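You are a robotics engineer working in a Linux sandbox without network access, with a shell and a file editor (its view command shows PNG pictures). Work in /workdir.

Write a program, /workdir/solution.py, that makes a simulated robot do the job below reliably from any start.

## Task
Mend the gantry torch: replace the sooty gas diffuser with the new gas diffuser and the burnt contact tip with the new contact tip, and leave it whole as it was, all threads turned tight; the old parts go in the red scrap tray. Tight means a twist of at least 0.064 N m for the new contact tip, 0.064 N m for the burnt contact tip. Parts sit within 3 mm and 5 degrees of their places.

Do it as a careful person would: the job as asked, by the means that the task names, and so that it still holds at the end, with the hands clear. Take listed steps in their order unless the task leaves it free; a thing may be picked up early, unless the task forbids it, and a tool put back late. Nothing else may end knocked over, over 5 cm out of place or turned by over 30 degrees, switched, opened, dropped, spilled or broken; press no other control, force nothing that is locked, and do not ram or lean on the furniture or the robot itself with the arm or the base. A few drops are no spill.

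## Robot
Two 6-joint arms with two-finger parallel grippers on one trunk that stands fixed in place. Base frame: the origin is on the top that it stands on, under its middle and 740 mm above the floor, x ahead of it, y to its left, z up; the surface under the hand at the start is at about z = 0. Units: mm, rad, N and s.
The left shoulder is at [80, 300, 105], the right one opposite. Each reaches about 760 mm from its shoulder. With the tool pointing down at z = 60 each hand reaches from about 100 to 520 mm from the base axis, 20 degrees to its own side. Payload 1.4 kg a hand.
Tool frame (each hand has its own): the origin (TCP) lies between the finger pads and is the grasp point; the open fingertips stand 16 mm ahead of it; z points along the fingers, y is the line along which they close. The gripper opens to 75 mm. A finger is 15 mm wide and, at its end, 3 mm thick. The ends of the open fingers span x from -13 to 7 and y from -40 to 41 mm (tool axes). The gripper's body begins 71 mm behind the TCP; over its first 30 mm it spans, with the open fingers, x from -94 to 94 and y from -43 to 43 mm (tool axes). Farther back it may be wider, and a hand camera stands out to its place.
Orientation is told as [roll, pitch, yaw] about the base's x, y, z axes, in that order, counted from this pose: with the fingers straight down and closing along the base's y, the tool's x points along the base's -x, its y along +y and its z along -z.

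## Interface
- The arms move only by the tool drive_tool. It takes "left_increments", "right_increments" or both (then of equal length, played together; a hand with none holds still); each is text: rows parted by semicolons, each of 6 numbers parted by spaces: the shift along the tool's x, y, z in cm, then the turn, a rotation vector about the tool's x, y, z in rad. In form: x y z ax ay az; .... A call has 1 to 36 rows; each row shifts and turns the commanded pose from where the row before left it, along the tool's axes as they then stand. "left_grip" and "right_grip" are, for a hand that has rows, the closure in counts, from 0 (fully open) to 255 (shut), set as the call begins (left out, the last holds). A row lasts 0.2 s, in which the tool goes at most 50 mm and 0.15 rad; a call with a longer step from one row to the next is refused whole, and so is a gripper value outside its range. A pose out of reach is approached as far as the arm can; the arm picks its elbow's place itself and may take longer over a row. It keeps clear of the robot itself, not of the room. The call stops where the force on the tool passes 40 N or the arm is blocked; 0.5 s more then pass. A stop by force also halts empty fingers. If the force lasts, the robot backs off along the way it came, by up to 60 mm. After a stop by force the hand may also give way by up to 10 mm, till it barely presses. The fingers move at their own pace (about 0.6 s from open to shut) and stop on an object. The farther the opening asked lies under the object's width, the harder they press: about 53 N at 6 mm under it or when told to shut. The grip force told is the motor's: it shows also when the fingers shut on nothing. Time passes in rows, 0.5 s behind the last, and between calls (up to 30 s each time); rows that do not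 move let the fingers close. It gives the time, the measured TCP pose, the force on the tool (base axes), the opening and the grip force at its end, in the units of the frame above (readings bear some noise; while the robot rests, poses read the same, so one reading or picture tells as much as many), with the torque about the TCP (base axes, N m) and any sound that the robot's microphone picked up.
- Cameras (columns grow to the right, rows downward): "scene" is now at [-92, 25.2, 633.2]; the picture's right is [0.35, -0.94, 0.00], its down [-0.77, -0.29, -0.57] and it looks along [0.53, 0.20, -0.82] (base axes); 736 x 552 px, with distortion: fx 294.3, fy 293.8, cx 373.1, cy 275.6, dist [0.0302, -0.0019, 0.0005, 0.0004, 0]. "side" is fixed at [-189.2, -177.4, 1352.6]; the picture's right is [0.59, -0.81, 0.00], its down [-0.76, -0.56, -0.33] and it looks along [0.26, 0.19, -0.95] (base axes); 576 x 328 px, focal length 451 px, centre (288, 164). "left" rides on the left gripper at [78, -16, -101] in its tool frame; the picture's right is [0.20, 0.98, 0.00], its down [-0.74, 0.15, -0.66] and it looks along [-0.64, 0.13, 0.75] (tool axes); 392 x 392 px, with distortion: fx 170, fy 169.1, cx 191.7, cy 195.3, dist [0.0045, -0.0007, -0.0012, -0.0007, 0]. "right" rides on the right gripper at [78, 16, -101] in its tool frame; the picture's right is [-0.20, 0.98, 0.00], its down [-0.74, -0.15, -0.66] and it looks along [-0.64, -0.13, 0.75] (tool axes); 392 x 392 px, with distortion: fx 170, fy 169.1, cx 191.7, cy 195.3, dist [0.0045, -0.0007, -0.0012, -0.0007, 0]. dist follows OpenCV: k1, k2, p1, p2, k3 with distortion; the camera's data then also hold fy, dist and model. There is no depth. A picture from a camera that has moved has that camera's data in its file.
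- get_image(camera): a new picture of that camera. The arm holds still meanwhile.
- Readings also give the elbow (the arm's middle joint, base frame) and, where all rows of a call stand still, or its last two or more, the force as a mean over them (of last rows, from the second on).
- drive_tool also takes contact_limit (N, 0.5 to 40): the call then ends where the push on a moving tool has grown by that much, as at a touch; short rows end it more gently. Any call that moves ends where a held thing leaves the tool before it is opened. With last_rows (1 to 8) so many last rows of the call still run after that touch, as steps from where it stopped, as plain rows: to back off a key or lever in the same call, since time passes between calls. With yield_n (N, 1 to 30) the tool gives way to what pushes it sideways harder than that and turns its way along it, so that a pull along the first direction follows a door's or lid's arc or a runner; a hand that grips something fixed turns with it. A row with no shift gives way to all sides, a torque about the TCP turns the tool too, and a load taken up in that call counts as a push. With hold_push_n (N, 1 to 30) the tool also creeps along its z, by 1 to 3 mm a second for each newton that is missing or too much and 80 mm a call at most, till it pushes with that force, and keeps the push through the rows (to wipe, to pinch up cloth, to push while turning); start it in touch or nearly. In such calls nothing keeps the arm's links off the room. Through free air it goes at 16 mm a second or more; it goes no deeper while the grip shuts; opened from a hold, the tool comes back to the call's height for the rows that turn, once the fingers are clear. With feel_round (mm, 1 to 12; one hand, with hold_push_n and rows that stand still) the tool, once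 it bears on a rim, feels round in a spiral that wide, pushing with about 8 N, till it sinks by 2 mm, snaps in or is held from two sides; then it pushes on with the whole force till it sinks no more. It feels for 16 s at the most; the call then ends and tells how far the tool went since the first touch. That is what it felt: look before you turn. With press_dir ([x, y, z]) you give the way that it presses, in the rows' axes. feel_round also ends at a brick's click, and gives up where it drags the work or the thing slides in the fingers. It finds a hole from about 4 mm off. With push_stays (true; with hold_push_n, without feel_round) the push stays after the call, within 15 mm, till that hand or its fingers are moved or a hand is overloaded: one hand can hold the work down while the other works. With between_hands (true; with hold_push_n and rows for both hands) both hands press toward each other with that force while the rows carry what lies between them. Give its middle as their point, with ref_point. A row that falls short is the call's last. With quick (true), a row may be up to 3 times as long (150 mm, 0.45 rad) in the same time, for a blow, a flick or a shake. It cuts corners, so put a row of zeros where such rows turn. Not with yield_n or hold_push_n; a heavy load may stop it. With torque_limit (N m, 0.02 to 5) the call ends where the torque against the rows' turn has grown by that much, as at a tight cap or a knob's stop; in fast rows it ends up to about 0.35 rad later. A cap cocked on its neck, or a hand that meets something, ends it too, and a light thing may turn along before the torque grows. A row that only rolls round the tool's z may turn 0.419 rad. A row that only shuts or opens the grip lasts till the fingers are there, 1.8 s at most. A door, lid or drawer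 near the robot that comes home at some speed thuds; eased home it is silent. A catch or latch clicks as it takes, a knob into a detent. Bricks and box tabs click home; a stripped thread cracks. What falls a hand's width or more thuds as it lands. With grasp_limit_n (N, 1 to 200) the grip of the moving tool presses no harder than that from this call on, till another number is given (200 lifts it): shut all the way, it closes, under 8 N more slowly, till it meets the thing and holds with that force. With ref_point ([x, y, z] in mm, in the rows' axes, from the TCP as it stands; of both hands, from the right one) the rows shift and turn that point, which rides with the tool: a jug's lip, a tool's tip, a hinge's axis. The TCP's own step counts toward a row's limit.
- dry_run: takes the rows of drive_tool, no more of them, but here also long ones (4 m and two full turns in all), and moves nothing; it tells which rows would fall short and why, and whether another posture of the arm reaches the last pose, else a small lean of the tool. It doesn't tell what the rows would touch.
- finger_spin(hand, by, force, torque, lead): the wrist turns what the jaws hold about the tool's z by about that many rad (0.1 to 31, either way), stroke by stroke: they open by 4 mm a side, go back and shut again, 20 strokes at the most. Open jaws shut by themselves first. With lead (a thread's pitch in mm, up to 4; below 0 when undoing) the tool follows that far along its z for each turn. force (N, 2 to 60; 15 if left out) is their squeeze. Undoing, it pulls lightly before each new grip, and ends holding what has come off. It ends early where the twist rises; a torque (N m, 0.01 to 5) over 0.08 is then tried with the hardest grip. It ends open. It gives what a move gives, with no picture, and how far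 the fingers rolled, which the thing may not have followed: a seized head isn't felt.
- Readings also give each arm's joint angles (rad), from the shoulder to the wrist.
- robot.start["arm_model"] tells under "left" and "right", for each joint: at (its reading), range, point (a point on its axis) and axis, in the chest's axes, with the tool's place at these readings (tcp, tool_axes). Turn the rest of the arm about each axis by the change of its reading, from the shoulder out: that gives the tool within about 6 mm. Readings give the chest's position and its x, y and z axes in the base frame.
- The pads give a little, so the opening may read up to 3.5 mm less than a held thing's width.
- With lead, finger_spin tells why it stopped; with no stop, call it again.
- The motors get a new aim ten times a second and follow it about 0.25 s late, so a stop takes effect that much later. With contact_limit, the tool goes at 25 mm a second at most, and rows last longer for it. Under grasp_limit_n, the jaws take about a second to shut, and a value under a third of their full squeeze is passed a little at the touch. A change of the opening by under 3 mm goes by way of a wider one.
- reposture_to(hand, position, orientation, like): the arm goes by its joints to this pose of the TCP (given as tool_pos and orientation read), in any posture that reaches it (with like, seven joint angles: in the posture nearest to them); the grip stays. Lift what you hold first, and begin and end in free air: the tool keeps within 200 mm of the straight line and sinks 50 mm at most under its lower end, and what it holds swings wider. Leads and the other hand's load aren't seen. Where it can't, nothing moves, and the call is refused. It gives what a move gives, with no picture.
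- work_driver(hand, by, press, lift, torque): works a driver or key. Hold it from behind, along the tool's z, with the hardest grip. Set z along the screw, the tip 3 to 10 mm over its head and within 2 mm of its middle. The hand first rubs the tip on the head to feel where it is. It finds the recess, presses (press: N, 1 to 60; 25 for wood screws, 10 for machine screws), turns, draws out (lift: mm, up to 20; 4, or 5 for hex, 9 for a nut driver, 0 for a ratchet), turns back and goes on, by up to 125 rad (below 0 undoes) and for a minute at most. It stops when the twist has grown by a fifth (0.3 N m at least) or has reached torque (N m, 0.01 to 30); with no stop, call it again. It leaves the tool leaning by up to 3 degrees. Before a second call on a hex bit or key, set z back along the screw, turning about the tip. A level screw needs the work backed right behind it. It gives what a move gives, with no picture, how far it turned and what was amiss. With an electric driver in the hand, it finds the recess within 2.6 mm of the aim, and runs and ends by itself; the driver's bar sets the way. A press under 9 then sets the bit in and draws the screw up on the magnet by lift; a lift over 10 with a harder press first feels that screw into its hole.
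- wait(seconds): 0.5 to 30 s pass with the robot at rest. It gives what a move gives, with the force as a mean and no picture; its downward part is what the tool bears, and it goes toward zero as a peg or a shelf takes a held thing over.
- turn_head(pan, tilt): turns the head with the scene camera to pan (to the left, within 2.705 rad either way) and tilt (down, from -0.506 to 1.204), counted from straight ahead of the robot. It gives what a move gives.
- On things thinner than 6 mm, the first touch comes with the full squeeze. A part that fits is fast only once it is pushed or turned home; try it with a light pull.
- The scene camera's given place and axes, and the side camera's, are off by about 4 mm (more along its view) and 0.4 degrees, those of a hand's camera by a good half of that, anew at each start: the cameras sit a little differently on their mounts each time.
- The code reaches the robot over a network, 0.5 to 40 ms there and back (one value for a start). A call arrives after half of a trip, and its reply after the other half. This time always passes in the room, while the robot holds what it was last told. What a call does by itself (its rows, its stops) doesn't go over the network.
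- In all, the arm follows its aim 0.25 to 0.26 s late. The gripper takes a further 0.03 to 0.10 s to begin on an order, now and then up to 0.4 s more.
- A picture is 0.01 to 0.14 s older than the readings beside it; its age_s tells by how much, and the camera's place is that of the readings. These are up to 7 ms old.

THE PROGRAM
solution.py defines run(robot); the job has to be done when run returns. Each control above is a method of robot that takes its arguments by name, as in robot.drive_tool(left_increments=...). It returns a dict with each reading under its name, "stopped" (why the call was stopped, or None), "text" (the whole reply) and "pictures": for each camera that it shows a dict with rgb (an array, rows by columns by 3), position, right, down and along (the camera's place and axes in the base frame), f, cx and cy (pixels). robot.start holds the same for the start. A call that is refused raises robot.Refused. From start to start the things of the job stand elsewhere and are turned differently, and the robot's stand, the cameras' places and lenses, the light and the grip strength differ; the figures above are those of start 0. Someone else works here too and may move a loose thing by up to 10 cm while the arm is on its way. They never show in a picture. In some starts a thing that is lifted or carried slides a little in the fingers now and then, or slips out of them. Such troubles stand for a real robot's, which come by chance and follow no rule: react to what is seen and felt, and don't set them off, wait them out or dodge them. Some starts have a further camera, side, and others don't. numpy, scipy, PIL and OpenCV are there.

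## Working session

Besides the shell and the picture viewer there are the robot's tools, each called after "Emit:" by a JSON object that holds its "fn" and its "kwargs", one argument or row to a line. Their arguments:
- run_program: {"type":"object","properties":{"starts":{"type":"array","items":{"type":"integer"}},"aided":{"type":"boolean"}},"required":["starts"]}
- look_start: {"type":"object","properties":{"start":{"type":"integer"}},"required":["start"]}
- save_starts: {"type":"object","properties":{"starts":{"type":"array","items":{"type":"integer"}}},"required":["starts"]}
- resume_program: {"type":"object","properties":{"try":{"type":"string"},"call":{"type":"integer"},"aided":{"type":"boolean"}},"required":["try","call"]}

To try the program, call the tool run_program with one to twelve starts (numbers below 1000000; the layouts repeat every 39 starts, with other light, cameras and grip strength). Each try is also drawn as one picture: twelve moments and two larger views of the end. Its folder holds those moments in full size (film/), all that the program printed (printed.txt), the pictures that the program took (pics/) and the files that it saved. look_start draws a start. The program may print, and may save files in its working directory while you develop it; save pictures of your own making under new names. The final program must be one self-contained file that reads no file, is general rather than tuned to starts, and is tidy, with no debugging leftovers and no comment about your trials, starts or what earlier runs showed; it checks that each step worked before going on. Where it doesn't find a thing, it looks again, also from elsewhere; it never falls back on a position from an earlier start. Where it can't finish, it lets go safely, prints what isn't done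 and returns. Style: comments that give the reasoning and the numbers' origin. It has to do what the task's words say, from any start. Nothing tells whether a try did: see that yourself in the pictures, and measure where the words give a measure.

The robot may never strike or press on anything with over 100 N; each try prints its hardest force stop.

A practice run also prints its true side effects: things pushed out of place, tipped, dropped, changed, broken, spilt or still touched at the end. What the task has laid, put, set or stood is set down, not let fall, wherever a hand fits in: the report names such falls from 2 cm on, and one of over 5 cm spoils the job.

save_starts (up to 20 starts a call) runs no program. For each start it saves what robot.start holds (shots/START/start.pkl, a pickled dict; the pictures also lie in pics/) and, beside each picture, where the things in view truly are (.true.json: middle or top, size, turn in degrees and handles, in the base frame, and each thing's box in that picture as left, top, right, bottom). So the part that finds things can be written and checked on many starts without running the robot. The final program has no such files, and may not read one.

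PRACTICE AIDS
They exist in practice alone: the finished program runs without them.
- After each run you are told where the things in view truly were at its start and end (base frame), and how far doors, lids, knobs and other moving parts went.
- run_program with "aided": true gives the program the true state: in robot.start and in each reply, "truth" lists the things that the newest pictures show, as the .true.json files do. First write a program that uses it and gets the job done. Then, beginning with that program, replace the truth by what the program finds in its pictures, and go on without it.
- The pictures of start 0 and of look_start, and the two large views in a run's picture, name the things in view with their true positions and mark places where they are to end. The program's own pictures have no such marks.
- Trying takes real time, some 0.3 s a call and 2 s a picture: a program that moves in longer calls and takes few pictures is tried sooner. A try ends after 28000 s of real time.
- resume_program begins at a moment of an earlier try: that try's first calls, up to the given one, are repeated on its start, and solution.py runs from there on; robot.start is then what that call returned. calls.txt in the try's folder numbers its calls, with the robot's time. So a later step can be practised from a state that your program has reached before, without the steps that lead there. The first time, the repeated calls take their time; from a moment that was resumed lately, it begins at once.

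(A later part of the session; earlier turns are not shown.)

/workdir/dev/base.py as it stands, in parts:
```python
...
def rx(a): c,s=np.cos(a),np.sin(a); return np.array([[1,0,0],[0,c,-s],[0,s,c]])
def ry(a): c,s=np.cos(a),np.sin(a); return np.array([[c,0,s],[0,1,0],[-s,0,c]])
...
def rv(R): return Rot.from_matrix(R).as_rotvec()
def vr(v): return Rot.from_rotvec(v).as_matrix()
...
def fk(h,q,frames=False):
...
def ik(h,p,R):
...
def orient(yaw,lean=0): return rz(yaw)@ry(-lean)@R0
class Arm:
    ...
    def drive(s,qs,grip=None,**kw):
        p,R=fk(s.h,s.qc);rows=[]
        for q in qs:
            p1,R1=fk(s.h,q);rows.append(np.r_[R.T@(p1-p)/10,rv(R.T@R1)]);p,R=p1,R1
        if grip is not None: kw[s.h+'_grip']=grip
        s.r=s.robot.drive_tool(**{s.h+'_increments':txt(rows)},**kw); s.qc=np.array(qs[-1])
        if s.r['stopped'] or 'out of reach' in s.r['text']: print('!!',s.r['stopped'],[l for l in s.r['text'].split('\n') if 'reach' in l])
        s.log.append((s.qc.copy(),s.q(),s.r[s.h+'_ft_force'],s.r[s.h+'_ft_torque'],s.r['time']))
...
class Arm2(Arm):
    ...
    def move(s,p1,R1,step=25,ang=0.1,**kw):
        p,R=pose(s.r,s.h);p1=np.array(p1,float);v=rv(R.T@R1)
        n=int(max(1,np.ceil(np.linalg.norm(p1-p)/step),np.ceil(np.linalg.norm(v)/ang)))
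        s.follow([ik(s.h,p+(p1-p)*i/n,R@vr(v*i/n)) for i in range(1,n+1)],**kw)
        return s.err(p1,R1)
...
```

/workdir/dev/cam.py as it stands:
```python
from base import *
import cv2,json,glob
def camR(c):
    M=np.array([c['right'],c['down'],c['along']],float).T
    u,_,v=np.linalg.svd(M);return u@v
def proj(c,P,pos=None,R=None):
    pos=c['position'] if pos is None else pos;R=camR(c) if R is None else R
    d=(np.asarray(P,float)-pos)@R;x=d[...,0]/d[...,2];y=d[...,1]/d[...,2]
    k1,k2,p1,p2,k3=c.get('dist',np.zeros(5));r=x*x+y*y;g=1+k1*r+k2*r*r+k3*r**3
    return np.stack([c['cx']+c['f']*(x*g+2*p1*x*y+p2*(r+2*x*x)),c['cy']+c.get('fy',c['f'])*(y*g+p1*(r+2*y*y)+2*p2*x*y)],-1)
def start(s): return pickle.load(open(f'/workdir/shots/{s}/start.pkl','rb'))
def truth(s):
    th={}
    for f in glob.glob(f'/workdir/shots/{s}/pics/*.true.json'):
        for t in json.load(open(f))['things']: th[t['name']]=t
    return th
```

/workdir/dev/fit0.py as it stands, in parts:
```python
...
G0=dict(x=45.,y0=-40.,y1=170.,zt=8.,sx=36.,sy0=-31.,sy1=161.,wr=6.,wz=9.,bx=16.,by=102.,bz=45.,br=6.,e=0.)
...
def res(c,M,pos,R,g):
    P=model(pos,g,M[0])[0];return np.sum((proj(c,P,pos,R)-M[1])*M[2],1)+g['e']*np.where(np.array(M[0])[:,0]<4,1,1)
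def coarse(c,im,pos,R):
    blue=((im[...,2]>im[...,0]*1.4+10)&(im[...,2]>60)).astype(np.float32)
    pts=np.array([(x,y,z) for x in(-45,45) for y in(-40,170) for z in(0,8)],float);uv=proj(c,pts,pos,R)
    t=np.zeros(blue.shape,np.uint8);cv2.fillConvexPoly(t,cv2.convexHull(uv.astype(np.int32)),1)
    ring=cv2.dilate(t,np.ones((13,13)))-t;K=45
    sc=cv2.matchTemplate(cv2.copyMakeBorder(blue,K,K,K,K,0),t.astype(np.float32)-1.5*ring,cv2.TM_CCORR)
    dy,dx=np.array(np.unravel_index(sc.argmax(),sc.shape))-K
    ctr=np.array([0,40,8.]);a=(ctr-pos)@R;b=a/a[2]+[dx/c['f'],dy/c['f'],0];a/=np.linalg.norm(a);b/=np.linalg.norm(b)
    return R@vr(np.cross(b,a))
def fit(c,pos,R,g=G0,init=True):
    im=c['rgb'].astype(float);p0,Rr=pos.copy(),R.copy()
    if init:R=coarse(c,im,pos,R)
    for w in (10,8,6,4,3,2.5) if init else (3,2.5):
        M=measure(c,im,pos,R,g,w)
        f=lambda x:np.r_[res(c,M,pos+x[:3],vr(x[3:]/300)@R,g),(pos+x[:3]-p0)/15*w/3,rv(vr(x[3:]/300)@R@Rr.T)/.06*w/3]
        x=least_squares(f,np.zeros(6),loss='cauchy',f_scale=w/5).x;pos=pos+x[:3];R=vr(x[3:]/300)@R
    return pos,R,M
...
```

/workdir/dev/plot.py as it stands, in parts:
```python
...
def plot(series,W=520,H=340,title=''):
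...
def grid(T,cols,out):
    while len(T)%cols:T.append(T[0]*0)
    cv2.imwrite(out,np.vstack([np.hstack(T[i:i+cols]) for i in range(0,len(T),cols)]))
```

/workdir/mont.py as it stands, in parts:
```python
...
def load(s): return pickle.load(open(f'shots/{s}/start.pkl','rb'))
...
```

View /workdir/pics/s.png

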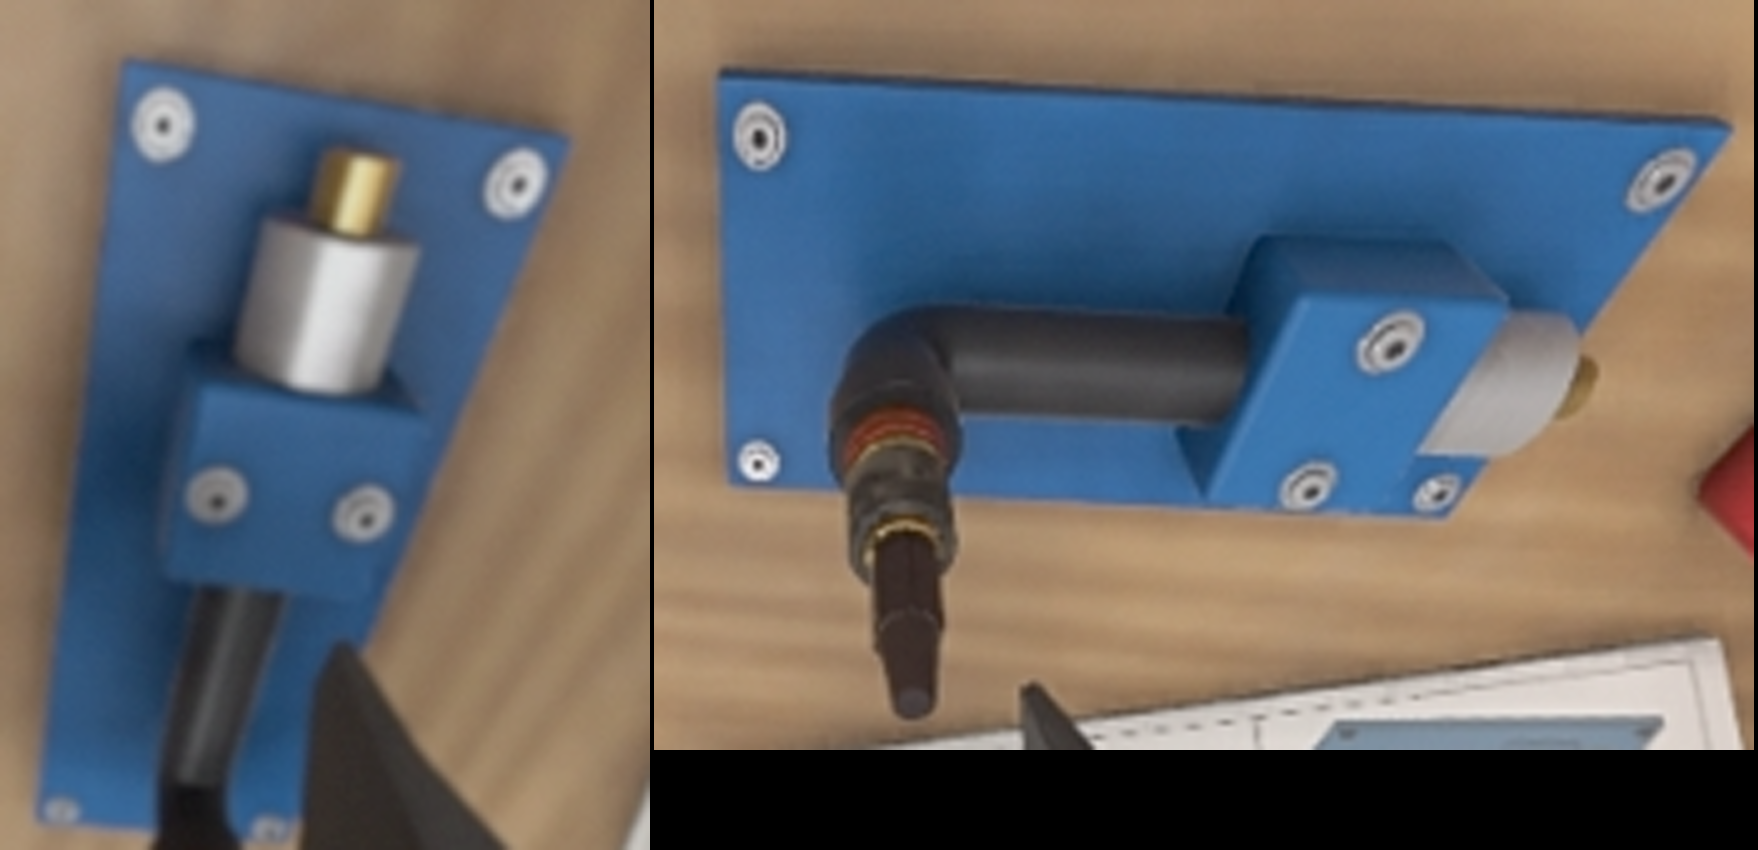

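```bash
cd /workdir/dev; sed -i 's/t.astype(np.float32)-1.5\*ring/(t-1.5*ring).astype(np.float32)/' fit0.py; python3 fit0.py
```

```text
left 180 0.15 [-1.842  1.395  2.33 ] [ 1.397 -0.752 -1.725]
left 182 0.16 [-1.112 -1.275  1.776] [ 1.517 -1.008 -1.881]
left 171 0.15 [-5.179  0.659 -0.278] [ 1.229 -0.66  -2.07 ]
left 134 0.18 [ 1.661 -2.167  3.566] [ 1.771 -0.647 -1.757]
left 164 0.16 [ 0.413 -0.537  0.485] [ 0.779 -0.504 -1.692]
left 175 0.2 [ 3.424 -4.466  2.1  ] [ 0.978 -0.156 -2.255]
left 157 0.16 [-4.944  0.49  -1.167] [ 0.733 -0.748 -2.063]
right 127 0.09 [  8.114 -12.336   2.908] [-3.254  3.092  1.577]
right 176 0.14 [ 12.584 -13.814   3.038] [-4.722  2.871  1.602]
right 182 0.15 [  7.598 -13.459  -0.715] [-5.211  2.756  1.504]
right 127 0.11 [-40.187   4.908 -12.459] [-4.596 -9.529  1.368]
right 155 0.12 [ 11.908 -15.633   0.308] [-5.349  2.801  1.418]
right 159 0.15 [ 10.494 -14.414  -1.31 ] [-5.813  1.611  1.663]
right 176 0.14 [ 11.168 -12.58    2.995] [-4.944  3.007  1.856]
right 165 0.1 [ 10.771 -16.205   1.671] [-4.572  2.494  1.656]
right 150 0.11 [ 12.234 -15.238   3.513] [-5.006  2.875  1.519]
right 167 0.26 [14.505 -9.913  7.576] [-5.952  4.077  1.78 ]
right 185 0.13 [ 11.377 -12.752   3.051] [-4.678  2.599  2.005]
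right 138 0.1 [  9.091 -12.997   8.281] [-5.354  2.761  1.293]
right 11 0.59 [  0.666  -1.772 -32.005] [ 0.396 -0.153 -9.377]
right 18 0.14 [-0.19  -0.66  -4.429] [-4.185  0.393  0.455]
right 134 0.09 [ 5.364 -7.85   2.236] [-5.628  1.263  0.872]
right 168 0.16 [ 12.148 -14.103   3.538] [-4.759  2.616  1.584]
right 185 0.17 [  6.421 -12.273   0.806] [-5.21   2.759  1.841]
right 192 0.11 [ 13.473 -11.881   4.012] [-4.304  2.719  1.883]
right 123 0.1 [  8.801 -18.678  -7.037] [-5.033  1.4    1.357]
right 73 0.16 [ 11.798 -18.577  -8.117] [-5.564  2.187  1.476]
right 172 0.1 [ 11.846 -17.246   1.755] [-4.462  2.533  1.677]
right 151 0.13 [ 10.098 -11.191   3.492] [-3.874  2.058  1.626]
right 196 0.12 [16.917 -7.855  5.477] [-4.885  2.417  1.64 ]
```

View /workdir/pics/s.png

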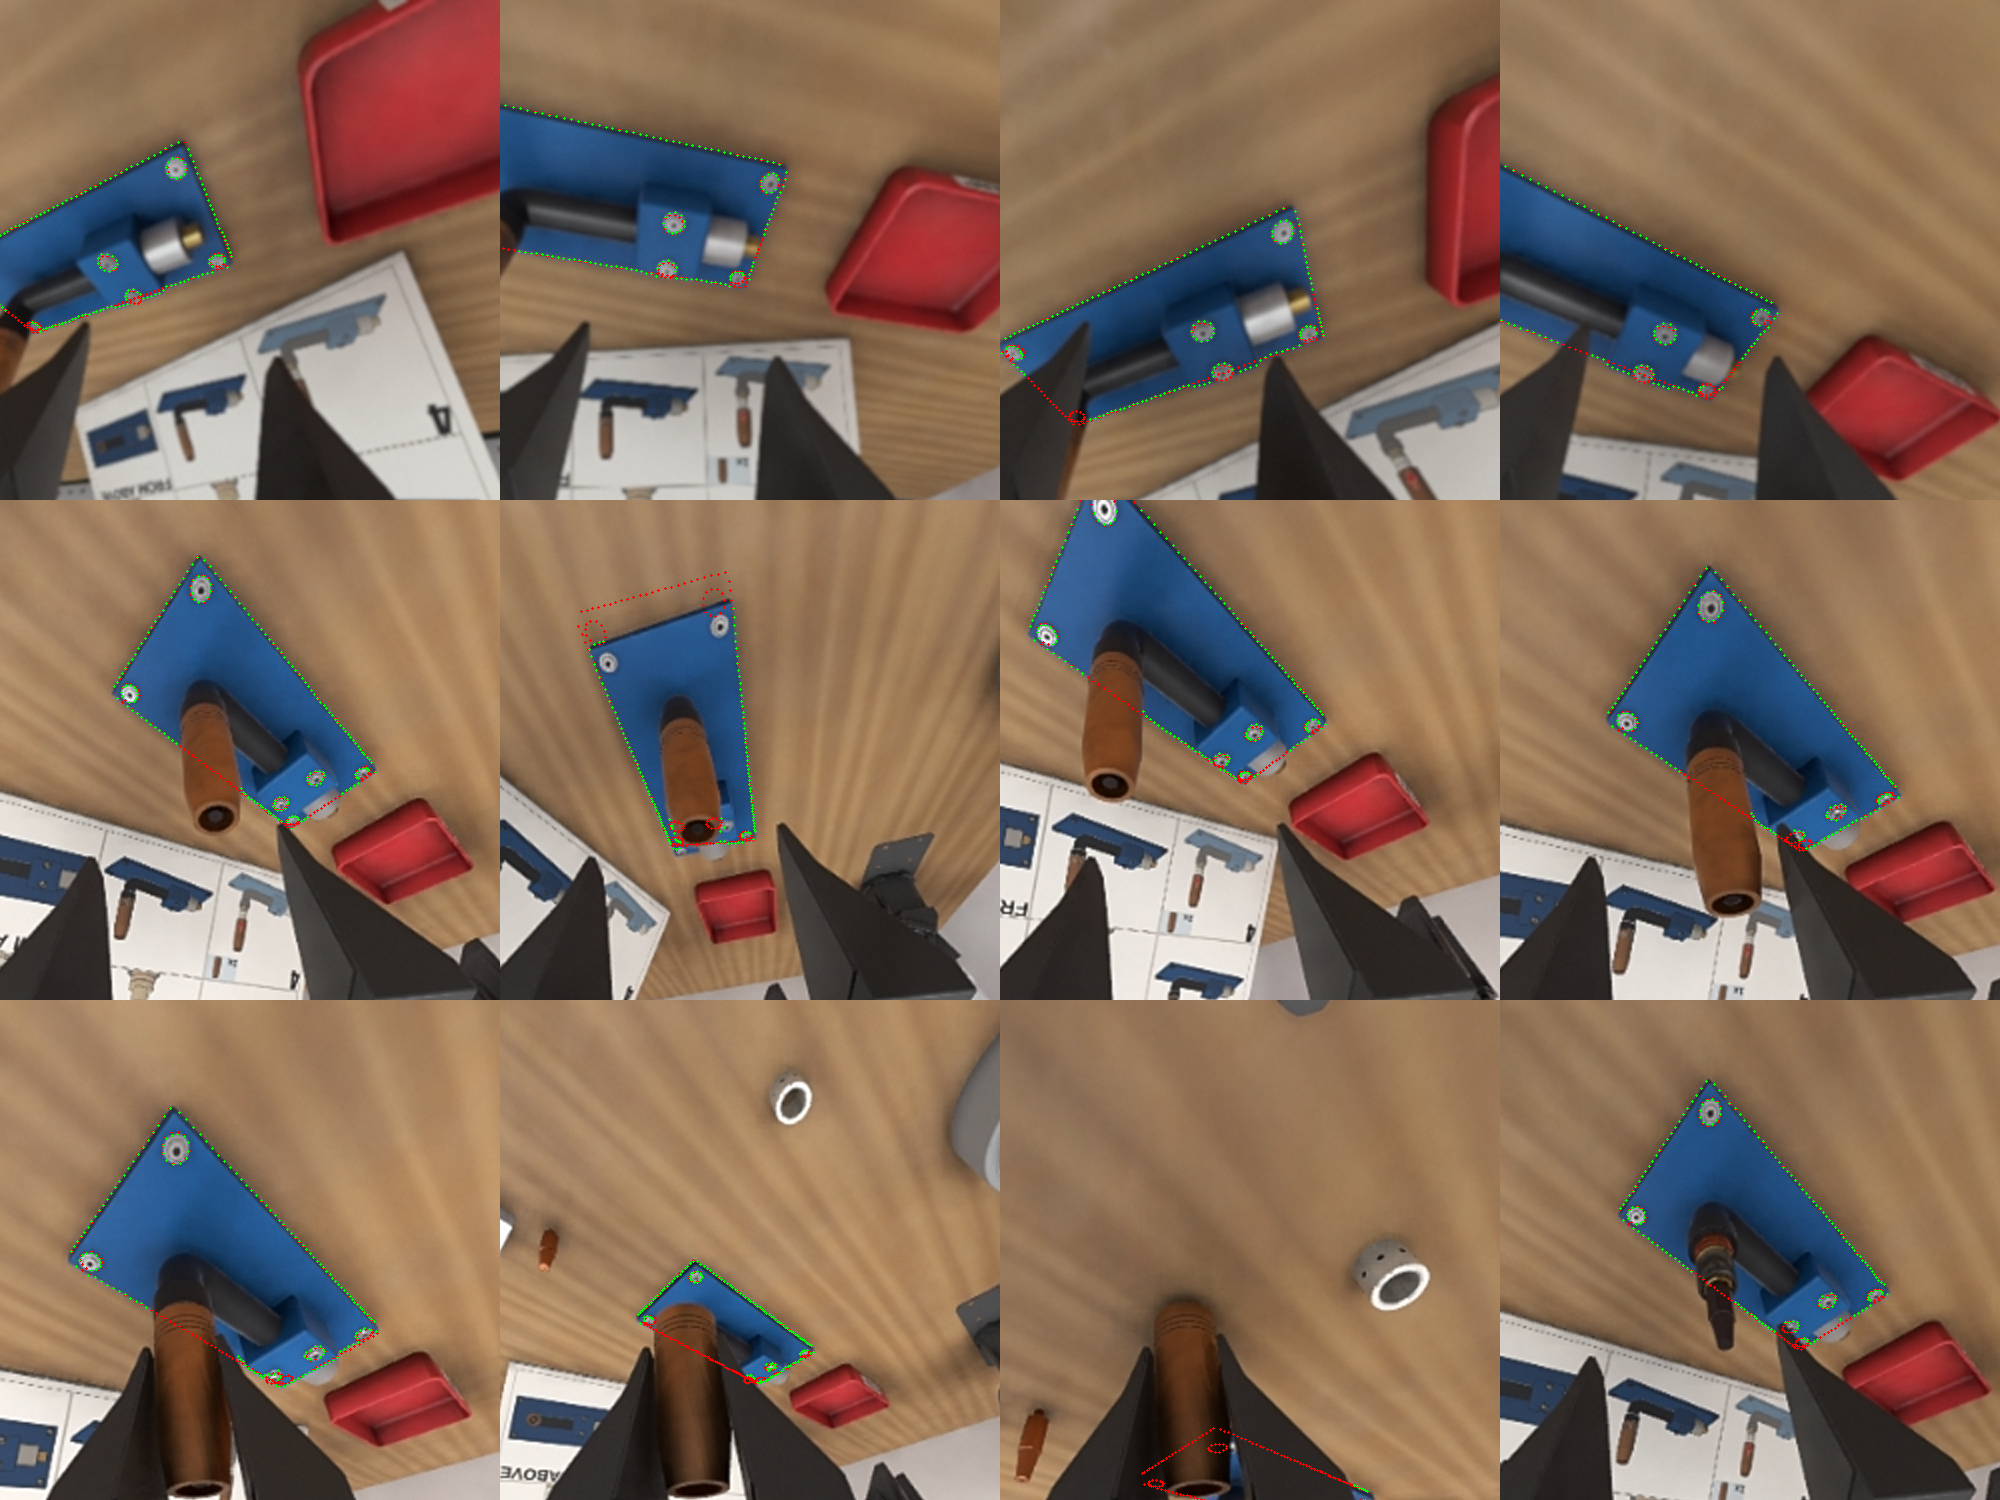

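```bash
cd /workdir/dev; cat > ba0.py <<'E'
from fit0 import *
L=pickle.load(open('L6.pkl','rb'));N=np.array([280,-40,0])
L=[l for i,l in enumerate(L) if i not in(10,16,19,20,21)]
keys=['x','zt','sx','sy0','sy1','wr','wz','bx','by','bz','br','e']
def geo(x): g=dict(G0);g.update({k:G0[k]+v for k,v in zip(keys,x)});return g
g=G0
from scipy.sparse import lil_matrix
for it in range(2):
    Ms=[l['fit'][2] for l in L]
    def f(x):
        g=geo(x[:len(keys)]);o=[]
        for i,l in enumerate(L):
            d=x[len(keys)+6*i:][:6];o.append(res(l['pic'],Ms[i],l['fit'][0]+d[:3],vr(d[3:]/300)@l['fit'][1],g))
        return np.concatenate(o)
    n=sum(len(M[1]) for M in Ms);S=lil_matrix((n,len(keys)+6*len(L)));S[:,:len(keys)]=1;a=0
    for i,M in enumerate(Ms): S[a:a+len(M[1]),len(keys)+6*i:len(keys)+6*i+6]=1;a+=len(M[1])
    r=least_squares(f,np.zeros(S.shape[1]),jac_sparsity=S,loss='cauchy',f_scale=.3,max_nfev=40);g=geo(r.x[:len(keys)]);print({k:round(v,2) for k,v in g.items()},np.median(np.abs(r.fun)))
    for l in L: l['fit']=fit(l['pic'],*l['fit'][:2],g,False)
pickle.dump((L,g),open('L6b.pkl','wb'))
E
time python3 ba0.py; cat > ba1.py <<'E'
from fit0 import *
L,g=pickle.load(open('L6b.pkl','rb'));N=np.array([280,-40,0])
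def grav(h,q):
    p,R,F=fk(h,q,True);o=[f[0] for f in F]
    ms=[(1.5,(o[1]+o[2])/2,1),(1.0,(o[2]+o[3])/2,2),(.45,(o[3]+o[4])/2,3),(.4,o[4],4),(.7,o[4]+(R@R0)@[0,0,-70],5)]
    return np.array([sum(np.cross(c-o[j],[0,0,-9.81*m])@F[j][1] for m,c,k in ms if k>=j)/1e3 for j in range(6)])
for h in('left','right'):
  A=[l for l in L if l['h']==h]
  Rt=[fk(h,l['q']) for l in A]
  mp=np.mean([R.T@(l['pic']['position']-p) for l,(p,R) in zip(A,Rt)],0);mR=Rot.from_matrix([R.T@camR(l['pic']) for l,(p,R) in zip(A,Rt)]).mean().as_matrix();print(mp)
  for mode in range(4):
    def cam(x,l):
        q=l['q']+x[:6]/300+(mode>0)*grav(h,l['q'])*x[12:18]/300+(mode>1)*np.tanh((l['qc']-l['q'])/.01)*x[18:24]/300*(mode==2)+np.tanh(grav(h,l['q'])/.05)*x[18:24]/300*(mode==3);p,R=fk(h,q)
        return p+R@(mp+x[6:9])-N,R@mR@vr(x[9:12]/300)
    f=lambda x:np.concatenate([res(l['pic'],l['fit'][2],*cam(x,l),g)*.3 for l in A]+[x[:6]/30,x[6:9]/6,x[9:12]/4,x[12:]/10])
    r=least_squares(f,np.zeros(24),loss='soft_l1',f_scale=.2);x=r.x;print(h,mode,np.median(np.abs(r.fun))/.3,'off',x[:6]/.3,'mount',x[6:9],x[9:12]/.3,'flex',x[12:18]/.3,'play',x[18:]/.3)
    if mode in(1,) :
      for l in A:
        p,R=cam(x,l);P,Q=l['fit'][:2];t=np.array([0,0,110.]);print('  ',(t-P)@Q@R.T+p-t,np.degrees(rv(Q@R.T)),grav(h,l['q'])[1:5],(l['qc']-l['q'])*1e3//1)
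E
python3 ba1.py
```

```text
{'x': np.float64(44.86), 'y0': -40.0, 'y1': 170.0, 'zt': np.float64(7.94), 'sx': np.float64(36.14), 'sy0': np.float64(-31.33), 'sy1': np.float64(160.94), 'wr': np.float64(5.63), 'wz': np.float64(9.53), 'bx': np.float64(16.16), 'by': np.float64(102.05), 'bz': np.float64(44.19), 'br': np.float64(6.33), 'e': np.float64(0.03)} 0.11387371709372361
{'x': np.float64(44.76), 'y0': -40.0, 'y1': 170.0, 'zt': np.float64(8.04), 'sx': np.float64(36.07), 'sy0': np.float64(-31.4), 'sy1': np.float64(160.95), 'wr': np.float64(5.64), 'wz': np.float64(9.59), 'bx': np.float64(16.12), 'by': np.float64(102.12), 'bz': np.float64(43.91), 'br': np.float64(6.35), 'e': np.float64(0.05)} 0.10085891042117698
[  78.232  -15.551 -100.493]
left 0 0.29094520459199047 off [ -4.473  14.466  -7.315   4.061   3.254 -31.456] mount [-1.282 -0.312 -3.904] [3.658 0.82  1.661] flex [0. 0. 0. 0. 0. 0.] play [0. 0. 0. 0. 0. 0.]
left 1 0.27379132219792596 off [ -9.573  19.583   7.693  21.644  10.376 -26.943] mount [-0.143  0.21   2.513] [-1.087 -2.565 -1.617] flex [ 0.    -1.555 -6.161 11.385 59.268  0.   ] play [0. 0. 0. 0. 0. 0.]
   [ 1.302 -1.08  -0.94 ] [-0.094 -0.821  0.127] [ 4.05   5.44   0.427 -0.018] [ -8. -18. -18. -18.  17.  10.]
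   [1.505 0.277 0.432] [ 0.092 -0.946 -0.107] [ 5.675  5.421  0.424 -0.008] [  4. -23. -16.  16.  -9.  -8.]
   [1.074 1.027 0.246] [ 0.408 -0.402 -0.022] [ 6.297  5.166  0.186 -0.07 ] [  7. -24.  19. -21. -14. -20.]
   [1.562 0.514 0.308] [ 0.019 -0.594 -0.238] [5.369 5.682 0.683 0.025] [  3. -21.  17.  22.  15.  14.]
   [-0.995  0.064  0.89 ] [ 0.155 -0.392  0.324] [ 7.33   5.065 -0.004  0.   ] [ -6. -25.  15.  13.   9.  -7.]
   [1.117 0.028 1.133] [ 0.05  -0.439 -0.125] [ 7.124  5.068 -0.    -0.   ] [  4. -10. -16. -10.   8.  12.]
   [0.546 0.604 0.085] [ 0.16  -0.356  0.104] [ 6.549  5.059 -0.005  0.001] [  4. -18.  14.  14. -12. -14.]
left 2 0.18157553251712463 off [-11.359  12.946   0.094   6.585  12.241 -25.794] mount [ 0.224  1.029 -1.546] [-0.813 -2.713 -2.798] flex [ 0.     0.319 -2.153  8.047 34.53  -0.   ] play [-4.22   2.552 -0.754 -1.575 -1.705 -1.121]
left 3 0.24971877544271456 off [ -9.842  13.571  18.601  -1.907  11.278 -27.538] mount [-0.394  0.444 -2.785] [-0.046 -3.614 -2.395] flex [ -0.     -1.222  -3.888  -2.744 140.742   0.   ] play [-0.     1.273  1.555  4.418 -8.466  0.   ]
[  78.394   16.209 -101.081]
right 0 0.7295233046442386 off [-21.621  79.87  -43.917  77.538 -25.858  81.204] mount [-1.033 -5.841 -8.296] [ 7.676  7.623 51.961] flex [0. 0. 0. 0. 0. 0.] play [0. 0. 0. 0. 0. 0.]
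right 1 0.5399972653094034 off [-19.272  93.162 -23.707  91.364 -28.07   82.543] mount [ 5.349 -3.866  1.273] [-10.795   5.761  51.701] flex [ 0.    -2.648 -8.766 25.221  3.334  0.   ] play [0. 0. 0. 0. 0. 0.]
   [ 0.239 -2.371  3.172] [ 0.212 -1.065  0.038] [ 3.841  5.293  0.28  -0.011] [  4. -22. -10.   9. -12.  11.]
   [ 0.305 -0.576 -0.242] [ 0.032 -0.608  0.075] [ 6.53   5.425  0.496 -0.   ] [  2.  -9.  18.   8. -14.   7.]
   [-1.539 -0.775 -1.098] [-0.479  1.033 -0.278] [6.685 5.299 0.392 0.103] [  3. -26.  12. -12. -12.   8.]
   [-0.104 -0.298  1.03 ] [ 0.101 -0.493  0.134] [ 4.96   5.768  0.815 -0.001] [  6. -25.  20. -28.   7.  -6.]
   [1.82  0.639 0.42 ] [-0.24  -0.492  0.26 ] [6.036 5.593 0.691 0.031] [ -6. -26. -11.   9.   8.  10.]
   [ 1.932 -2.096  0.108] [-0.093 -0.395  0.342] [ 6.201  5.53   0.559 -0.   ] [ -5. -32.  19. -17.  -9.  12.]
   [ 1.064  0.326 -0.038] [-0.098 -0.586  0.088] [ 6.138  5.631  0.563 -0.   ] [  7. -11.  21. -28. -14.  -8.]
   [ 0.598 -0.147 -0.534] [-0.432 -0.418 -0.016] [ 6.152  5.615  0.559 -0.   ] [  6.  13. -17.  15. -14.   7.]
   [ 2.092 -1.769 -1.321] [ 0.123 -0.761  0.58 ] [ 6.326  5.414  0.528 -0.015] [ -4.   9. -20.   7. -12. -17.]
   [-1.099  1.039  1.704] [-0.018 -0.307 -0.052] [ 1.689  5.271  0.559 -0.015] [  0. -18.  14. -24.  15. -15.]
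   [ 0.438  0.289 -0.814] [-0.368 -0.639  0.083] [6.821 5.43  0.435 0.002] [  6.   9. -36.  33.  23.   7.]
   [-0.709 -1.851 -1.36 ] [-0.716  0.867  0.092] [6.924 5.328 0.331 0.089] [ -3.  10. -44.  11.  21. -15.]
   [ 3.763  1.219 -1.834] [ 0.334 -1.398  0.257] [ 6.9    5.336  0.326 -0.084] [ -6.  10.  -5. -10.  24.  15.]
   [0.801 0.523 1.481] [ 0.433 -0.742  0.084] [3.717 6.1   1.034 0.   ] [  5.  16. -45.  34.  15. -15.]
   [1.492 0.433 0.339] [ 0.676 -0.568  0.652] [ 2.855  6.099  1.215 -0.001] [ 12.  16. -12.  29.   7. -15.]
   [ 0.284  0.531 -0.236] [ 0.049 -0.689  0.072] [6.125 5.62  0.562 0.003] [  6.  16. -40.  37.  20.  -9.]
   [ 1.056 -1.722 -1.141] [-0.624 -1.04   0.097] [8.683 5.052 0.013 0.002] [  4. -21. -37.  20.  -9.  22.]
   [ 2.723  4.557 -1.43 ] [ 0.418 -1.588  0.191] [ 8.215  5.051 -0.01   0.002] [  5. -21. -32.  18.  27.  13.]
right 2 0.3183885098860073 off [-15.259  85.042 -25.703  89.773 -31.873  75.206] mount [ 5.04  -2.966  1.737] [-11.766   5.874  42.817] flex [-0.    -2.366 -7.792 28.415 16.76  -0.   ] play [-6.073 -1.455 -1.644 -1.461 -0.813  0.139]
right 3 0.5399766838807193 off [-19.28   89.89  -21.328  91.45  -28.042  82.636] mount [ 5.343 -3.852  1.556] [-11.001   5.749  51.704] flex [-0.    -2.61  -8.882 26.05  -2.483 -0.   ] play [ 0.     2.289 -1.663 -0.129  0.867  0.   ]
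real	1m13.768s
user	1m8.560s
sys	0m0.256s
```

```bash
cd /workdir; cat > solution.py <<'E'
import sys;sys.path.insert(0,'/workdir/dev')
from base import *
def run(robot):
    L=[];t0=time.time()
    T={t['name']:np.array(t.get('centre',t.get('top'))) for t in robot.start['truth']}
    N=T['long copper nozzle']*[1,1,0]
    def pic(a,tag):
        g=robot.get_image(camera=a.h);L.append(dict(h=a.h,tag=tag,N=N,q=a.q(),qc=a.qc.copy(),cam=a.h,pic=g['pictures'][a.h],n=len(a.log),r={k:v for k,v in a.r.items() if k!='pictures'}))
    a=Arm2(robot,'right')
    a.move((280,-290,150),orient(0,.2))
    a.move(N+(-20,-60,190),orient(.6,.35))
    a.move(N+(0,0,190),orient(.4,.35))
    for j in range(6):
        for d,n in ((1,4),(-1,9),(1,9)):
            for k in range(n):
                qc=a.qc.copy();q=a.q();qc[j]=q[j]+d*max(d*(qc[j]-q[j]),.75*a.band[j])+d*(0.004 if n>4 else 0.006);a.drive([qc]);pic(a,j)
        a.move(N+(0,0,190),orient(.4,.35))
    rng=np.random.default_rng(1)
    for i in range(24):
        while 1:
            p=np.array([rng.uniform(170,300),rng.uniform(-330,N[1]+30),rng.uniform(185,230)]);b=np.arctan2(N[1]+40-p[1],N[0]+60-p[0])
            R=orient(b+rng.uniform(-.5,.5),rng.uniform(.0,.6))@ry(0)@rx(rng.uniform(-.2,.2));q=ik('right',p,R)
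            if q is not None and q[3]<1.4 and abs(q[5])<1.8 and np.hypot(p[0]-60,p[1]+300)>220:break
        a.move(p,R);pic(a,'w')
    pickle.dump((L,a.log),open('log.pkl','wb'));print(time.time()-t0)
E
```

```text
(no output)
```

Emit:
{"fn": "run_program", "kwargs": {
  "starts": [9,26,20],
  "aided": true
}}

```text
start 9: the program ran to its end; ended at 159 s after 321 calls; force stops 0; side effects: none; picture: runs/007_start9/film.png
truly, at the start (base frame, mm): new gas diffuser middle [112.0, -119.0, 10.0], turned -53.0 degrees; new contact tip middle [290.0, -189.0, 23.0], turned -83.0 degrees; long copper nozzle middle [280.0, -40.0, 103.0], turned -90.0 degrees; burnt contact tip middle [280.0, -40.0, 117.0], turned -90.0 degrees; scrap top [270.0, 260.0, 4.0], turned -90.0 degrees; red scrap tray middle [270.0, 260.0, 16.0], turned -90.0 degrees; leaflet middle [512.0, 71.0, 133.0], turned -75.0 degrees
truly, at the end (base frame, mm): new gas diffuser middle [112.0, -119.0, 10.0], turned -53.0 degrees; new contact tip middle [290.0, -189.0, 23.0], turned -83.0 degrees; long copper nozzle middle [280.0, -40.0, 103.0], turned -90.0 degrees; burnt contact tip middle [280.0, -40.0, 117.0], turned -90.0 degrees; scrap top [270.0, 260.0, 4.0], turned -90.0 degrees; red scrap tray middle [270.0, 260.0, 16.0], turned -90.0 degrees; leaflet middle [512.0, 71.0, 133.0], turned -75.0 degrees
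259.606085062027

start 26: the program ran to its end; ended at 162 s after 321 calls; force stops 0; side effects: none; picture: runs/007_start26/film.png
truly, at the start (base frame, mm): new gas diffuser middle [250.0, -188.0, 10.0], turned 108.0 degrees; new contact tip middle [345.0, -128.0, 23.0], turned 40.0 degrees; long copper nozzle middle [280.0, -40.0, 103.0], turned -90.0 degrees; burnt contact tip middle [280.0, -40.0, 117.0], turned -90.0 degrees; scrap top [270.0, 260.0, 4.0], turned -90.0 degrees; red scrap tray middle [270.0, 260.0, 16.0], turned -90.0 degrees; leaflet middle [519.0, -14.0, 133.0], turned -95.0 degrees
truly, at the end (base frame, mm): new gas diffuser middle [250.0, -188.0, 10.0], turned 108.0 degrees; new contact tip middle [345.0, -128.0, 23.0], turned 40.0 degrees; long copper nozzle middle [280.0, -40.0, 103.0], turned -90.0 degrees; burnt contact tip middle [280.0, -40.0, 117.0], turned -90.0 degrees; scrap top [270.0, 260.0, 4.0], turned -90.0 degrees; red scrap tray middle [270.0, 260.0, 16.0], turned -90.0 degrees; leaflet middle [519.0, -14.0, 133.0], turned -95.0 degrees
259.41970443725586

start 20: the program ran to its end; ended at 157 s after 321 calls; force stops 0; side effects: none; picture: runs/007_start20/film.png
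truly, at the start (base frame, mm): new gas diffuser middle [260.0, -217.0, 10.0], turned 142.0 degrees; new contact tip middle [366.0, -35.0, 23.0], turned 51.0 degrees; long copper nozzle middle [280.0, -140.0, 103.0], turned -90.0 degrees; scrap top [270.0, 160.0, 4.0], turned -90.0 degrees; red scrap tray middle [270.0, 160.0, 16.0], turned -90.0 degrees; leaflet middle [507.0, -99.0, 133.0], turned -87.0 degrees
truly, at the end (base frame, mm): new gas diffuser middle [260.0, -217.0, 10.0], turned 142.0 degrees; new contact tip middle [366.0, -35.0, 23.0], turned 51.0 degrees; long copper nozzle middle [280.0, -140.0, 103.0], turned -90.0 degrees; burnt contact tip middle [280.0, -140.0, 117.0], turned -90.0 degrees; scrap top [270.0, 160.0, 4.0], turned -90.0 degrees; red scrap tray middle [270.0, 160.0, 16.0], turned -90.0 degrees; leaflet middle [507.0, -99.0, 133.0], turned -87.0 degrees
253.10022163391113
```

```bash
cd /workdir; tail -n 5 runs/007*/printed.txt
```

```text
==> runs/007_start20/printed.txt <==
253.10022163391113

==> runs/007_start26/printed.txt <==
259.41970443725586

==> runs/007_start9/printed.txt <==
259.606085062027
```

```bash
cd /workdir/dev; cat > vis.py <<'E'
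from base import *
import cv2
from scipy.ndimage import map_coordinates
UP=np.array([0,0,1.])
def unit(v): return v/(np.linalg.norm(v,axis=-1,keepdims=True)+1e-12)
class View:
    def __init__(s,pic):
        s.rgb=pic['rgb'].astype(np.float32);s.f=np.array([pic['f'],pic.get('fy',pic['f'])]);s.c=np.array([pic['cx'],pic['cy']])-.5
        s.dist=np.array(pic.get('dist',np.zeros(5)),float);s.pos=np.array(pic['position'],float)
        u,_,v=np.linalg.svd(np.array([pic['right'],pic['down'],pic['along']],float).T);s.R=u@v
    def project(s,P):
        d=(np.asarray(P,float)-s.pos)@s.R;z=np.maximum(d[...,2],1.);x=np.clip(d[...,0]/z,-3,3);y=np.clip(d[...,1]/z,-3,3)
        k1,k2,p1,p2,k3=s.dist;r=x*x+y*y;g=1+k1*r+k2*r*r+k3*r**3
        return s.c+s.f*np.stack([x*g+2*p1*x*y+p2*(r+2*x*x),y*g+p1*(r+2*y*y)+2*p2*x*y],-1)
    def ray(s,uv):
        K=np.array([[s.f[0],0,s.c[0]],[0,s.f[1],s.c[1]],[0,0,1]]);uv=np.asarray(uv,float)
        xy=cv2.undistortPoints(uv.reshape(-1,1,2),K,s.dist).reshape(uv.shape)
        return np.concatenate([xy,np.ones(uv.shape[:-1]+(1,))],-1)@s.R.T
    def on_plane(s,uv,z):
        d=s.ray(uv);return s.pos+d*((z-s.pos[2])/d[...,2])[...,None]
    def inside(s,uv,m=3): return (uv.min(-1)>m)&(uv[...,0]<s.rgb.shape[1]-1-m)&(uv[...,1]<s.rgb.shape[0]-1-m)
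    def colour(s,uv): return np.stack([map_coordinates(s.rgb[...,i],[uv[...,1],uv[...,0]],order=1,mode='nearest') for i in range(3)],-1)
    def edges(s,P,T,O,reach,w=None):
        u=s.project(P);t=s.project(P+.1*T)-u;n=unit(t[:,::-1]*[1,-1]);n*=np.sign(np.sum(n*(s.project(P+.1*O)-u),1))[:,None]
        x=np.arange(-reach-1,reach+1.01,.25);c=s.colour(u[:,None]+x[None,:,None]*n[:,None]);g=c[:,8:]-c[:,:-8];x=x[4:-4]
        g=np.linalg.norm(g,axis=-1) if w is None else g@w
        i=np.argmax(g*np.exp(-.5*(x/reach)**2),1);peak=g[np.arange(len(P)),i]
        k=np.maximum(g-.5*peak[:,None],0)*(np.abs(x-x[i][:,None])<1.6);d=(k*x).sum(1)/(k.sum(1)+1e-9);m=u+d[:,None]*n
        return m,n,s.colour(m-2*n),s.colour(m+2*n),np.where(s.inside(m)&(np.abs(d)<reach-.3),peak,0)
def circle(c,r,n=12):
    t=np.arange(n)*2*np.pi/n;u=np.c_[np.cos(t),np.sin(t),0*t];return np.array(c)+r*u,np.cross(UP,u),u
def lathe(profile,eye,step=1.5,n=40):
    """silhouette of a turned solid on the z axis; profile (z,r) from bottom to top"""
    pr=np.array([(profile[0][0],0)]+list(profile)+[(profile[-1][0],0)],float);d=np.diff(pr,axis=0);nrm=unit(np.c_[-d[:,1],d[:,0]])
    rho,az=np.hypot(*eye[:2]),np.arctan2(eye[1],eye[0]);out=[]
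    for (z,r),(dz,dr),(nz,nr) in zip(pr,d,nrm):
        if dz>.4:
            c=(nr*r+nz*(z-eye[2]))/(nr*rho)
            if abs(c)<1:
                m=int(np.ceil(dz/step));t=(np.arange(m)[:,None]+.5)/m
                for a in (az+np.arccos(c),az-np.arccos(c)):
                    u=np.array([np.cos(a),np.sin(a),0]);g=dz*UP+dr*u
                    out.append((z*UP+r*u+t*g,np.tile(unit(g),(m,1)),np.tile(nr*u+nz*UP,(m,1))))
    for k in range(1,len(pr)-1):
        if d[k-1,0]*d[k,1]-d[k-1,1]*d[k,0]<0:
            P,T,U=circle((0,0,pr[k,0]),pr[k,1],max(12,int(2*np.pi*pr[k,1]/step)));a,b=[nr*U+nz*UP for nz,nr in nrm[k-1:k+1]]
            ok=np.sum(a*(eye-P),1)*np.sum(b*(eye-P),1)<0;out.append((P[ok],T[ok],(a+b)[ok]))
    P,T,O=[np.vstack(x) for x in zip(*out)];v=unit(eye-P);O=unit(O-v*np.sum(O*v,1)[:,None])
    return P,T,O
def in_lathe(profile,X):
    z,r=np.array(profile,float).T;return np.hypot(X[...,0],X[...,1])<np.interp(X[...,2],z,r,left=0,right=0)
def crosses(P,eye,solid,lo=1,hi=200):
    t=np.arange(lo,hi,1.5);return solid(P[:,None]+t[None,:,None]*unit(eye-P)[:,None]).any(1)
def solve(f,x,scale,prior,steps=4,eps=1e-3):
    """robust Gauss-Newton; prior(x) rows count in full"""
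    for _ in range(steps):
        r,p=f(x),prior(x);E=np.eye(len(x))*eps
        J=np.array([(f(x+e)-r)/eps for e in E]).T;Jp=np.array([(prior(x+e)-p)/eps for e in E]).T
        w=1/(1+(r/scale)**2)**1.5/scale**2;H=J.T@(J*w[:,None])
        x=x-np.linalg.solve(H+Jp.T@Jp,J.T@(w*r)+Jp.T@p)
    return x,H
G=dict(x=44.9,y0=-40.,y1=170.,zt=8.,sx=36.1,sy0=-31.3,sy1=161.,wr=5.65,wz=9.5,bx=16.1,by=102.1,bz=44.,br=6.3)
NOZZLE=[(65,14),(120,14),(141,11)]
def plate_outline(eye,g=G):
    out=[];C=np.array([(g['x'],g['y0']),(g['x'],g['y1']),(-g['x'],g['y1']),(-g['x'],g['y0'])])
    for k,(a,b) in enumerate(zip(C,np.roll(C,-1,0))):
        n=50 if k%2==0 else 24;t=np.r_[unit(b-a),0];o=np.cross(t,UP);z=0 if (eye[:2]-a)@o[:2]>0 else g['zt']
        out.append((np.c_[a+np.linspace(.02,.98,n)[:,None]*(b-a),np.full(n,z)],np.tile(t,(n,1)),np.tile(o,(n,1))))
    for c in [(a*g['sx'],y,g['wz'],g['wr']) for a in(1,-1) for y in(g['sy0'],g['sy1'])]+[(a*g['bx'],g['by'],g['bz'],g['br']) for a in(1,-1)]:
        P,T,U=circle(c[:3],c[3]);out.append((P,T,-U))
    return [np.vstack(x) for x in zip(*out)]
def torch_solid(top):
    def f(X):
        x,y,z=np.moveaxis(X,-1,0)
        return (np.hypot(x,y)<15)&(z>14)&(z<top)|(np.hypot(x,z-27)<np.where(y>122,17,13))&(y>0)&(y<165)|(np.abs(x)<25)&(y>79)&(y<125)&(z<42.5)
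    return f
def blue(c): return c[...,2]>c[...,0]*1.25+6
def plate_edges(v,reach,top=141,g=G):
    P,T,O=plate_outline(v.pos,g);m,n,ci,co,pk=v.edges(P,T,O,reach,np.array([1.,0,0]))
    ok=blue(ci)&(pk>20)&(co[:,0]>co[:,2]*.8)&~crosses(P,v.pos,torch_solid(top),3)
    return P[ok],m[ok],n[ok],ok
def aim(v,K=48):
    b=((v.rgb[...,2]>v.rgb[...,0]*1.4+10)&(v.rgb[...,2]>60)).astype(np.float32);best=None;R=v.R.copy();c=np.array([0,40,8.])
    pts=np.array([(x,y,z) for x in(-45,45) for y in(-40,170) for z in(0,8)],float);b=cv2.copyMakeBorder(b,K,K,K,K,0)
    for roll in (-.08,-.04,0,.04,.08):
        v.R=vr(unit(c-v.pos)*roll)@R;t=np.zeros(v.rgb.shape[:2],np.uint8);cv2.fillConvexPoly(t,cv2.convexHull(v.project(pts).round().astype(np.int32)),1)
        ring=cv2.dilate(t,np.ones((9,9)))-t;edge=t-cv2.erode(t,np.ones((9,9)))
        sc=cv2.matchTemplate(b,(.2*t+edge-1.5*ring).astype(np.float32),cv2.TM_CCORR)
        if best is None or sc.max()>best[0]:
            d=np.array(np.unravel_index(sc.argmax(),sc.shape))[::-1]-K
            best=sc.max(),vr(np.cross(unit(v.ray(v.project(c)+d)),unit(c-v.pos)))@v.R
    v.R=best[1]
def fit_plate(v,reaches=(8,6,4,3,2.5),top=141,g=G):
    p0,R0_=v.pos.copy(),v.R.copy();x=np.zeros(6)
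    def put(x): v.pos=p0+x[:3];v.R=vr(x[3:]/300)@R0_
    for reach in reaches:
        P,m,n,ok=plate_edges(v,reach,top,g)
        def f(x): put(x);return np.sum((v.project(P)-m)*n,1)
        x,H=solve(f,x,max(.4,(reach-2)/3),lambda x:x/8);put(x)
    return P,m,n,ok,f(x),H
E
cat > play.py <<'E'
from vis import *;from plot import *
T=[];ALL={}
for s in (9,26,20):
    L,log=pickle.load(open(f'/workdir/runs/007_start{s}/log.pkl','rb'));t=time.time()
    for l in L:
        v=View(l['pic']);v.pos-=l['N'];p,R=v.pos.copy(),v.R.copy();aim(v);l['M']=fit_plate(v);l['v']=v
        if l['tag']=='w':print(s,len(l['M'][0]),np.mean(np.abs(l['M'][4])<.5).round(2),v.pos-p,np.degrees(rv(v.R@R.T)))if s==9 else 0
    print((time.time()-t)/len(L));ALL[s]=L,log
pickle.dump(ALL,open('L7.pkl','wb'))
for j in range(6):
    S=[]
    for s in ALL:
        A=[l for l in ALL[s][0] if l['tag']==j];l0=A[0];p,R=fk('right',l0['q']);N=l0['N'];mp=R.T@(l0['v'].pos+N-p);mR=R.T@l0['v'].R;o=[]
        for l in A:
            v=View(l['pic']);P,m,n=l['M'][:3]
            def f(x):
                q=l['q'].copy();q[j]+=x[0]/1e3;p,R=fk('right',q);v.pos=p+R@mp-N;v.R=R@mR;return np.sum((v.project(P)-m)*n,1)
            x=solve(f,np.zeros(1),2,lambda x:x/100,8)[0];o.append(((l['q'][j]-l0['q'][j])*1e3,x[0]))
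        S.append(np.array(o).T)
    T.append(plot(S,title=f'j{j}: link-motor vs motor'))
grid(T,3,'/workdir/pics/s.png')
E
python3 play.py
```

```text
9 144 0.96 [  6.593 -10.676   1.183] [-2.601  4.06   1.43 ]
9 148 0.97 [  6.474 -12.153   2.044] [-2.841  4.021  1.852]
9 174 0.97 [  9.363 -14.908  -0.246] [-5.175  2.902  1.965]
9 79 0.85 [  0.801 -13.033   9.255] [-7.796  0.855  1.359]
9 81 0.84 [ 3.963  4.38  -4.064] [-4.628  0.532  1.692]
9 141 0.96 [ 11.409 -14.343   3.06 ] [-4.651  2.365  1.941]
9 160 0.94 [  8.747 -12.602   1.13 ] [-4.143  3.6    1.456]
9 106 0.9 [ 2.684  5.548 -1.684] [-2.382  1.596  1.307]
9 145 0.96 [  9.11  -10.794   2.545] [-2.639  3.461  2.065]
9 127 0.95 [  9.98  -14.758   0.523] [-3.983  3.383  1.46 ]
9 145 0.97 [ 12.192 -14.661   2.157] [-5.014  1.589  1.764]
9 79 0.8 [  3.998 -14.254   5.496] [-9.043  1.636  0.847]
9 142 0.94 [  7.516 -12.321   0.294] [-3.561  3.793  1.456]
9 154 0.97 [ 10.004 -15.799  -0.817] [-5.158  2.     1.981]
9 162 0.91 [  8.714 -16.579  -3.992] [-5.707  2.281  1.801]
9 150 0.87 [ 10.701 -16.863  -4.156] [-6.861  1.184  1.194]
9 170 0.95 [  8.368 -13.007   2.176] [-4.987  2.593  1.296]
9 153 0.95 [  9.417 -12.885   3.864] [-4.515  2.753  1.712]
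9 144 0.99 [  9.355 -14.195   1.712] [-4.563  2.779  1.92 ]
9 76 0.89 [ 1.417 -1.242 -4.663] [-4.234  0.381  1.718]
9 141 0.96 [  7.265 -12.794   1.97 ] [-3.851  4.1    1.545]
9 139 0.98 [ 11.19  -14.338   0.364] [-5.075  1.545  1.791]
9 69 0.94 [ 6.347  1.827 -5.247] [-6.562  1.408  1.315]
9 76 0.92 [ 0.978  0.585 -4.46 ] [-4.716 -0.029  1.386]
0.18637917133478019
0.1873920514033391
0.18330464913294867
```

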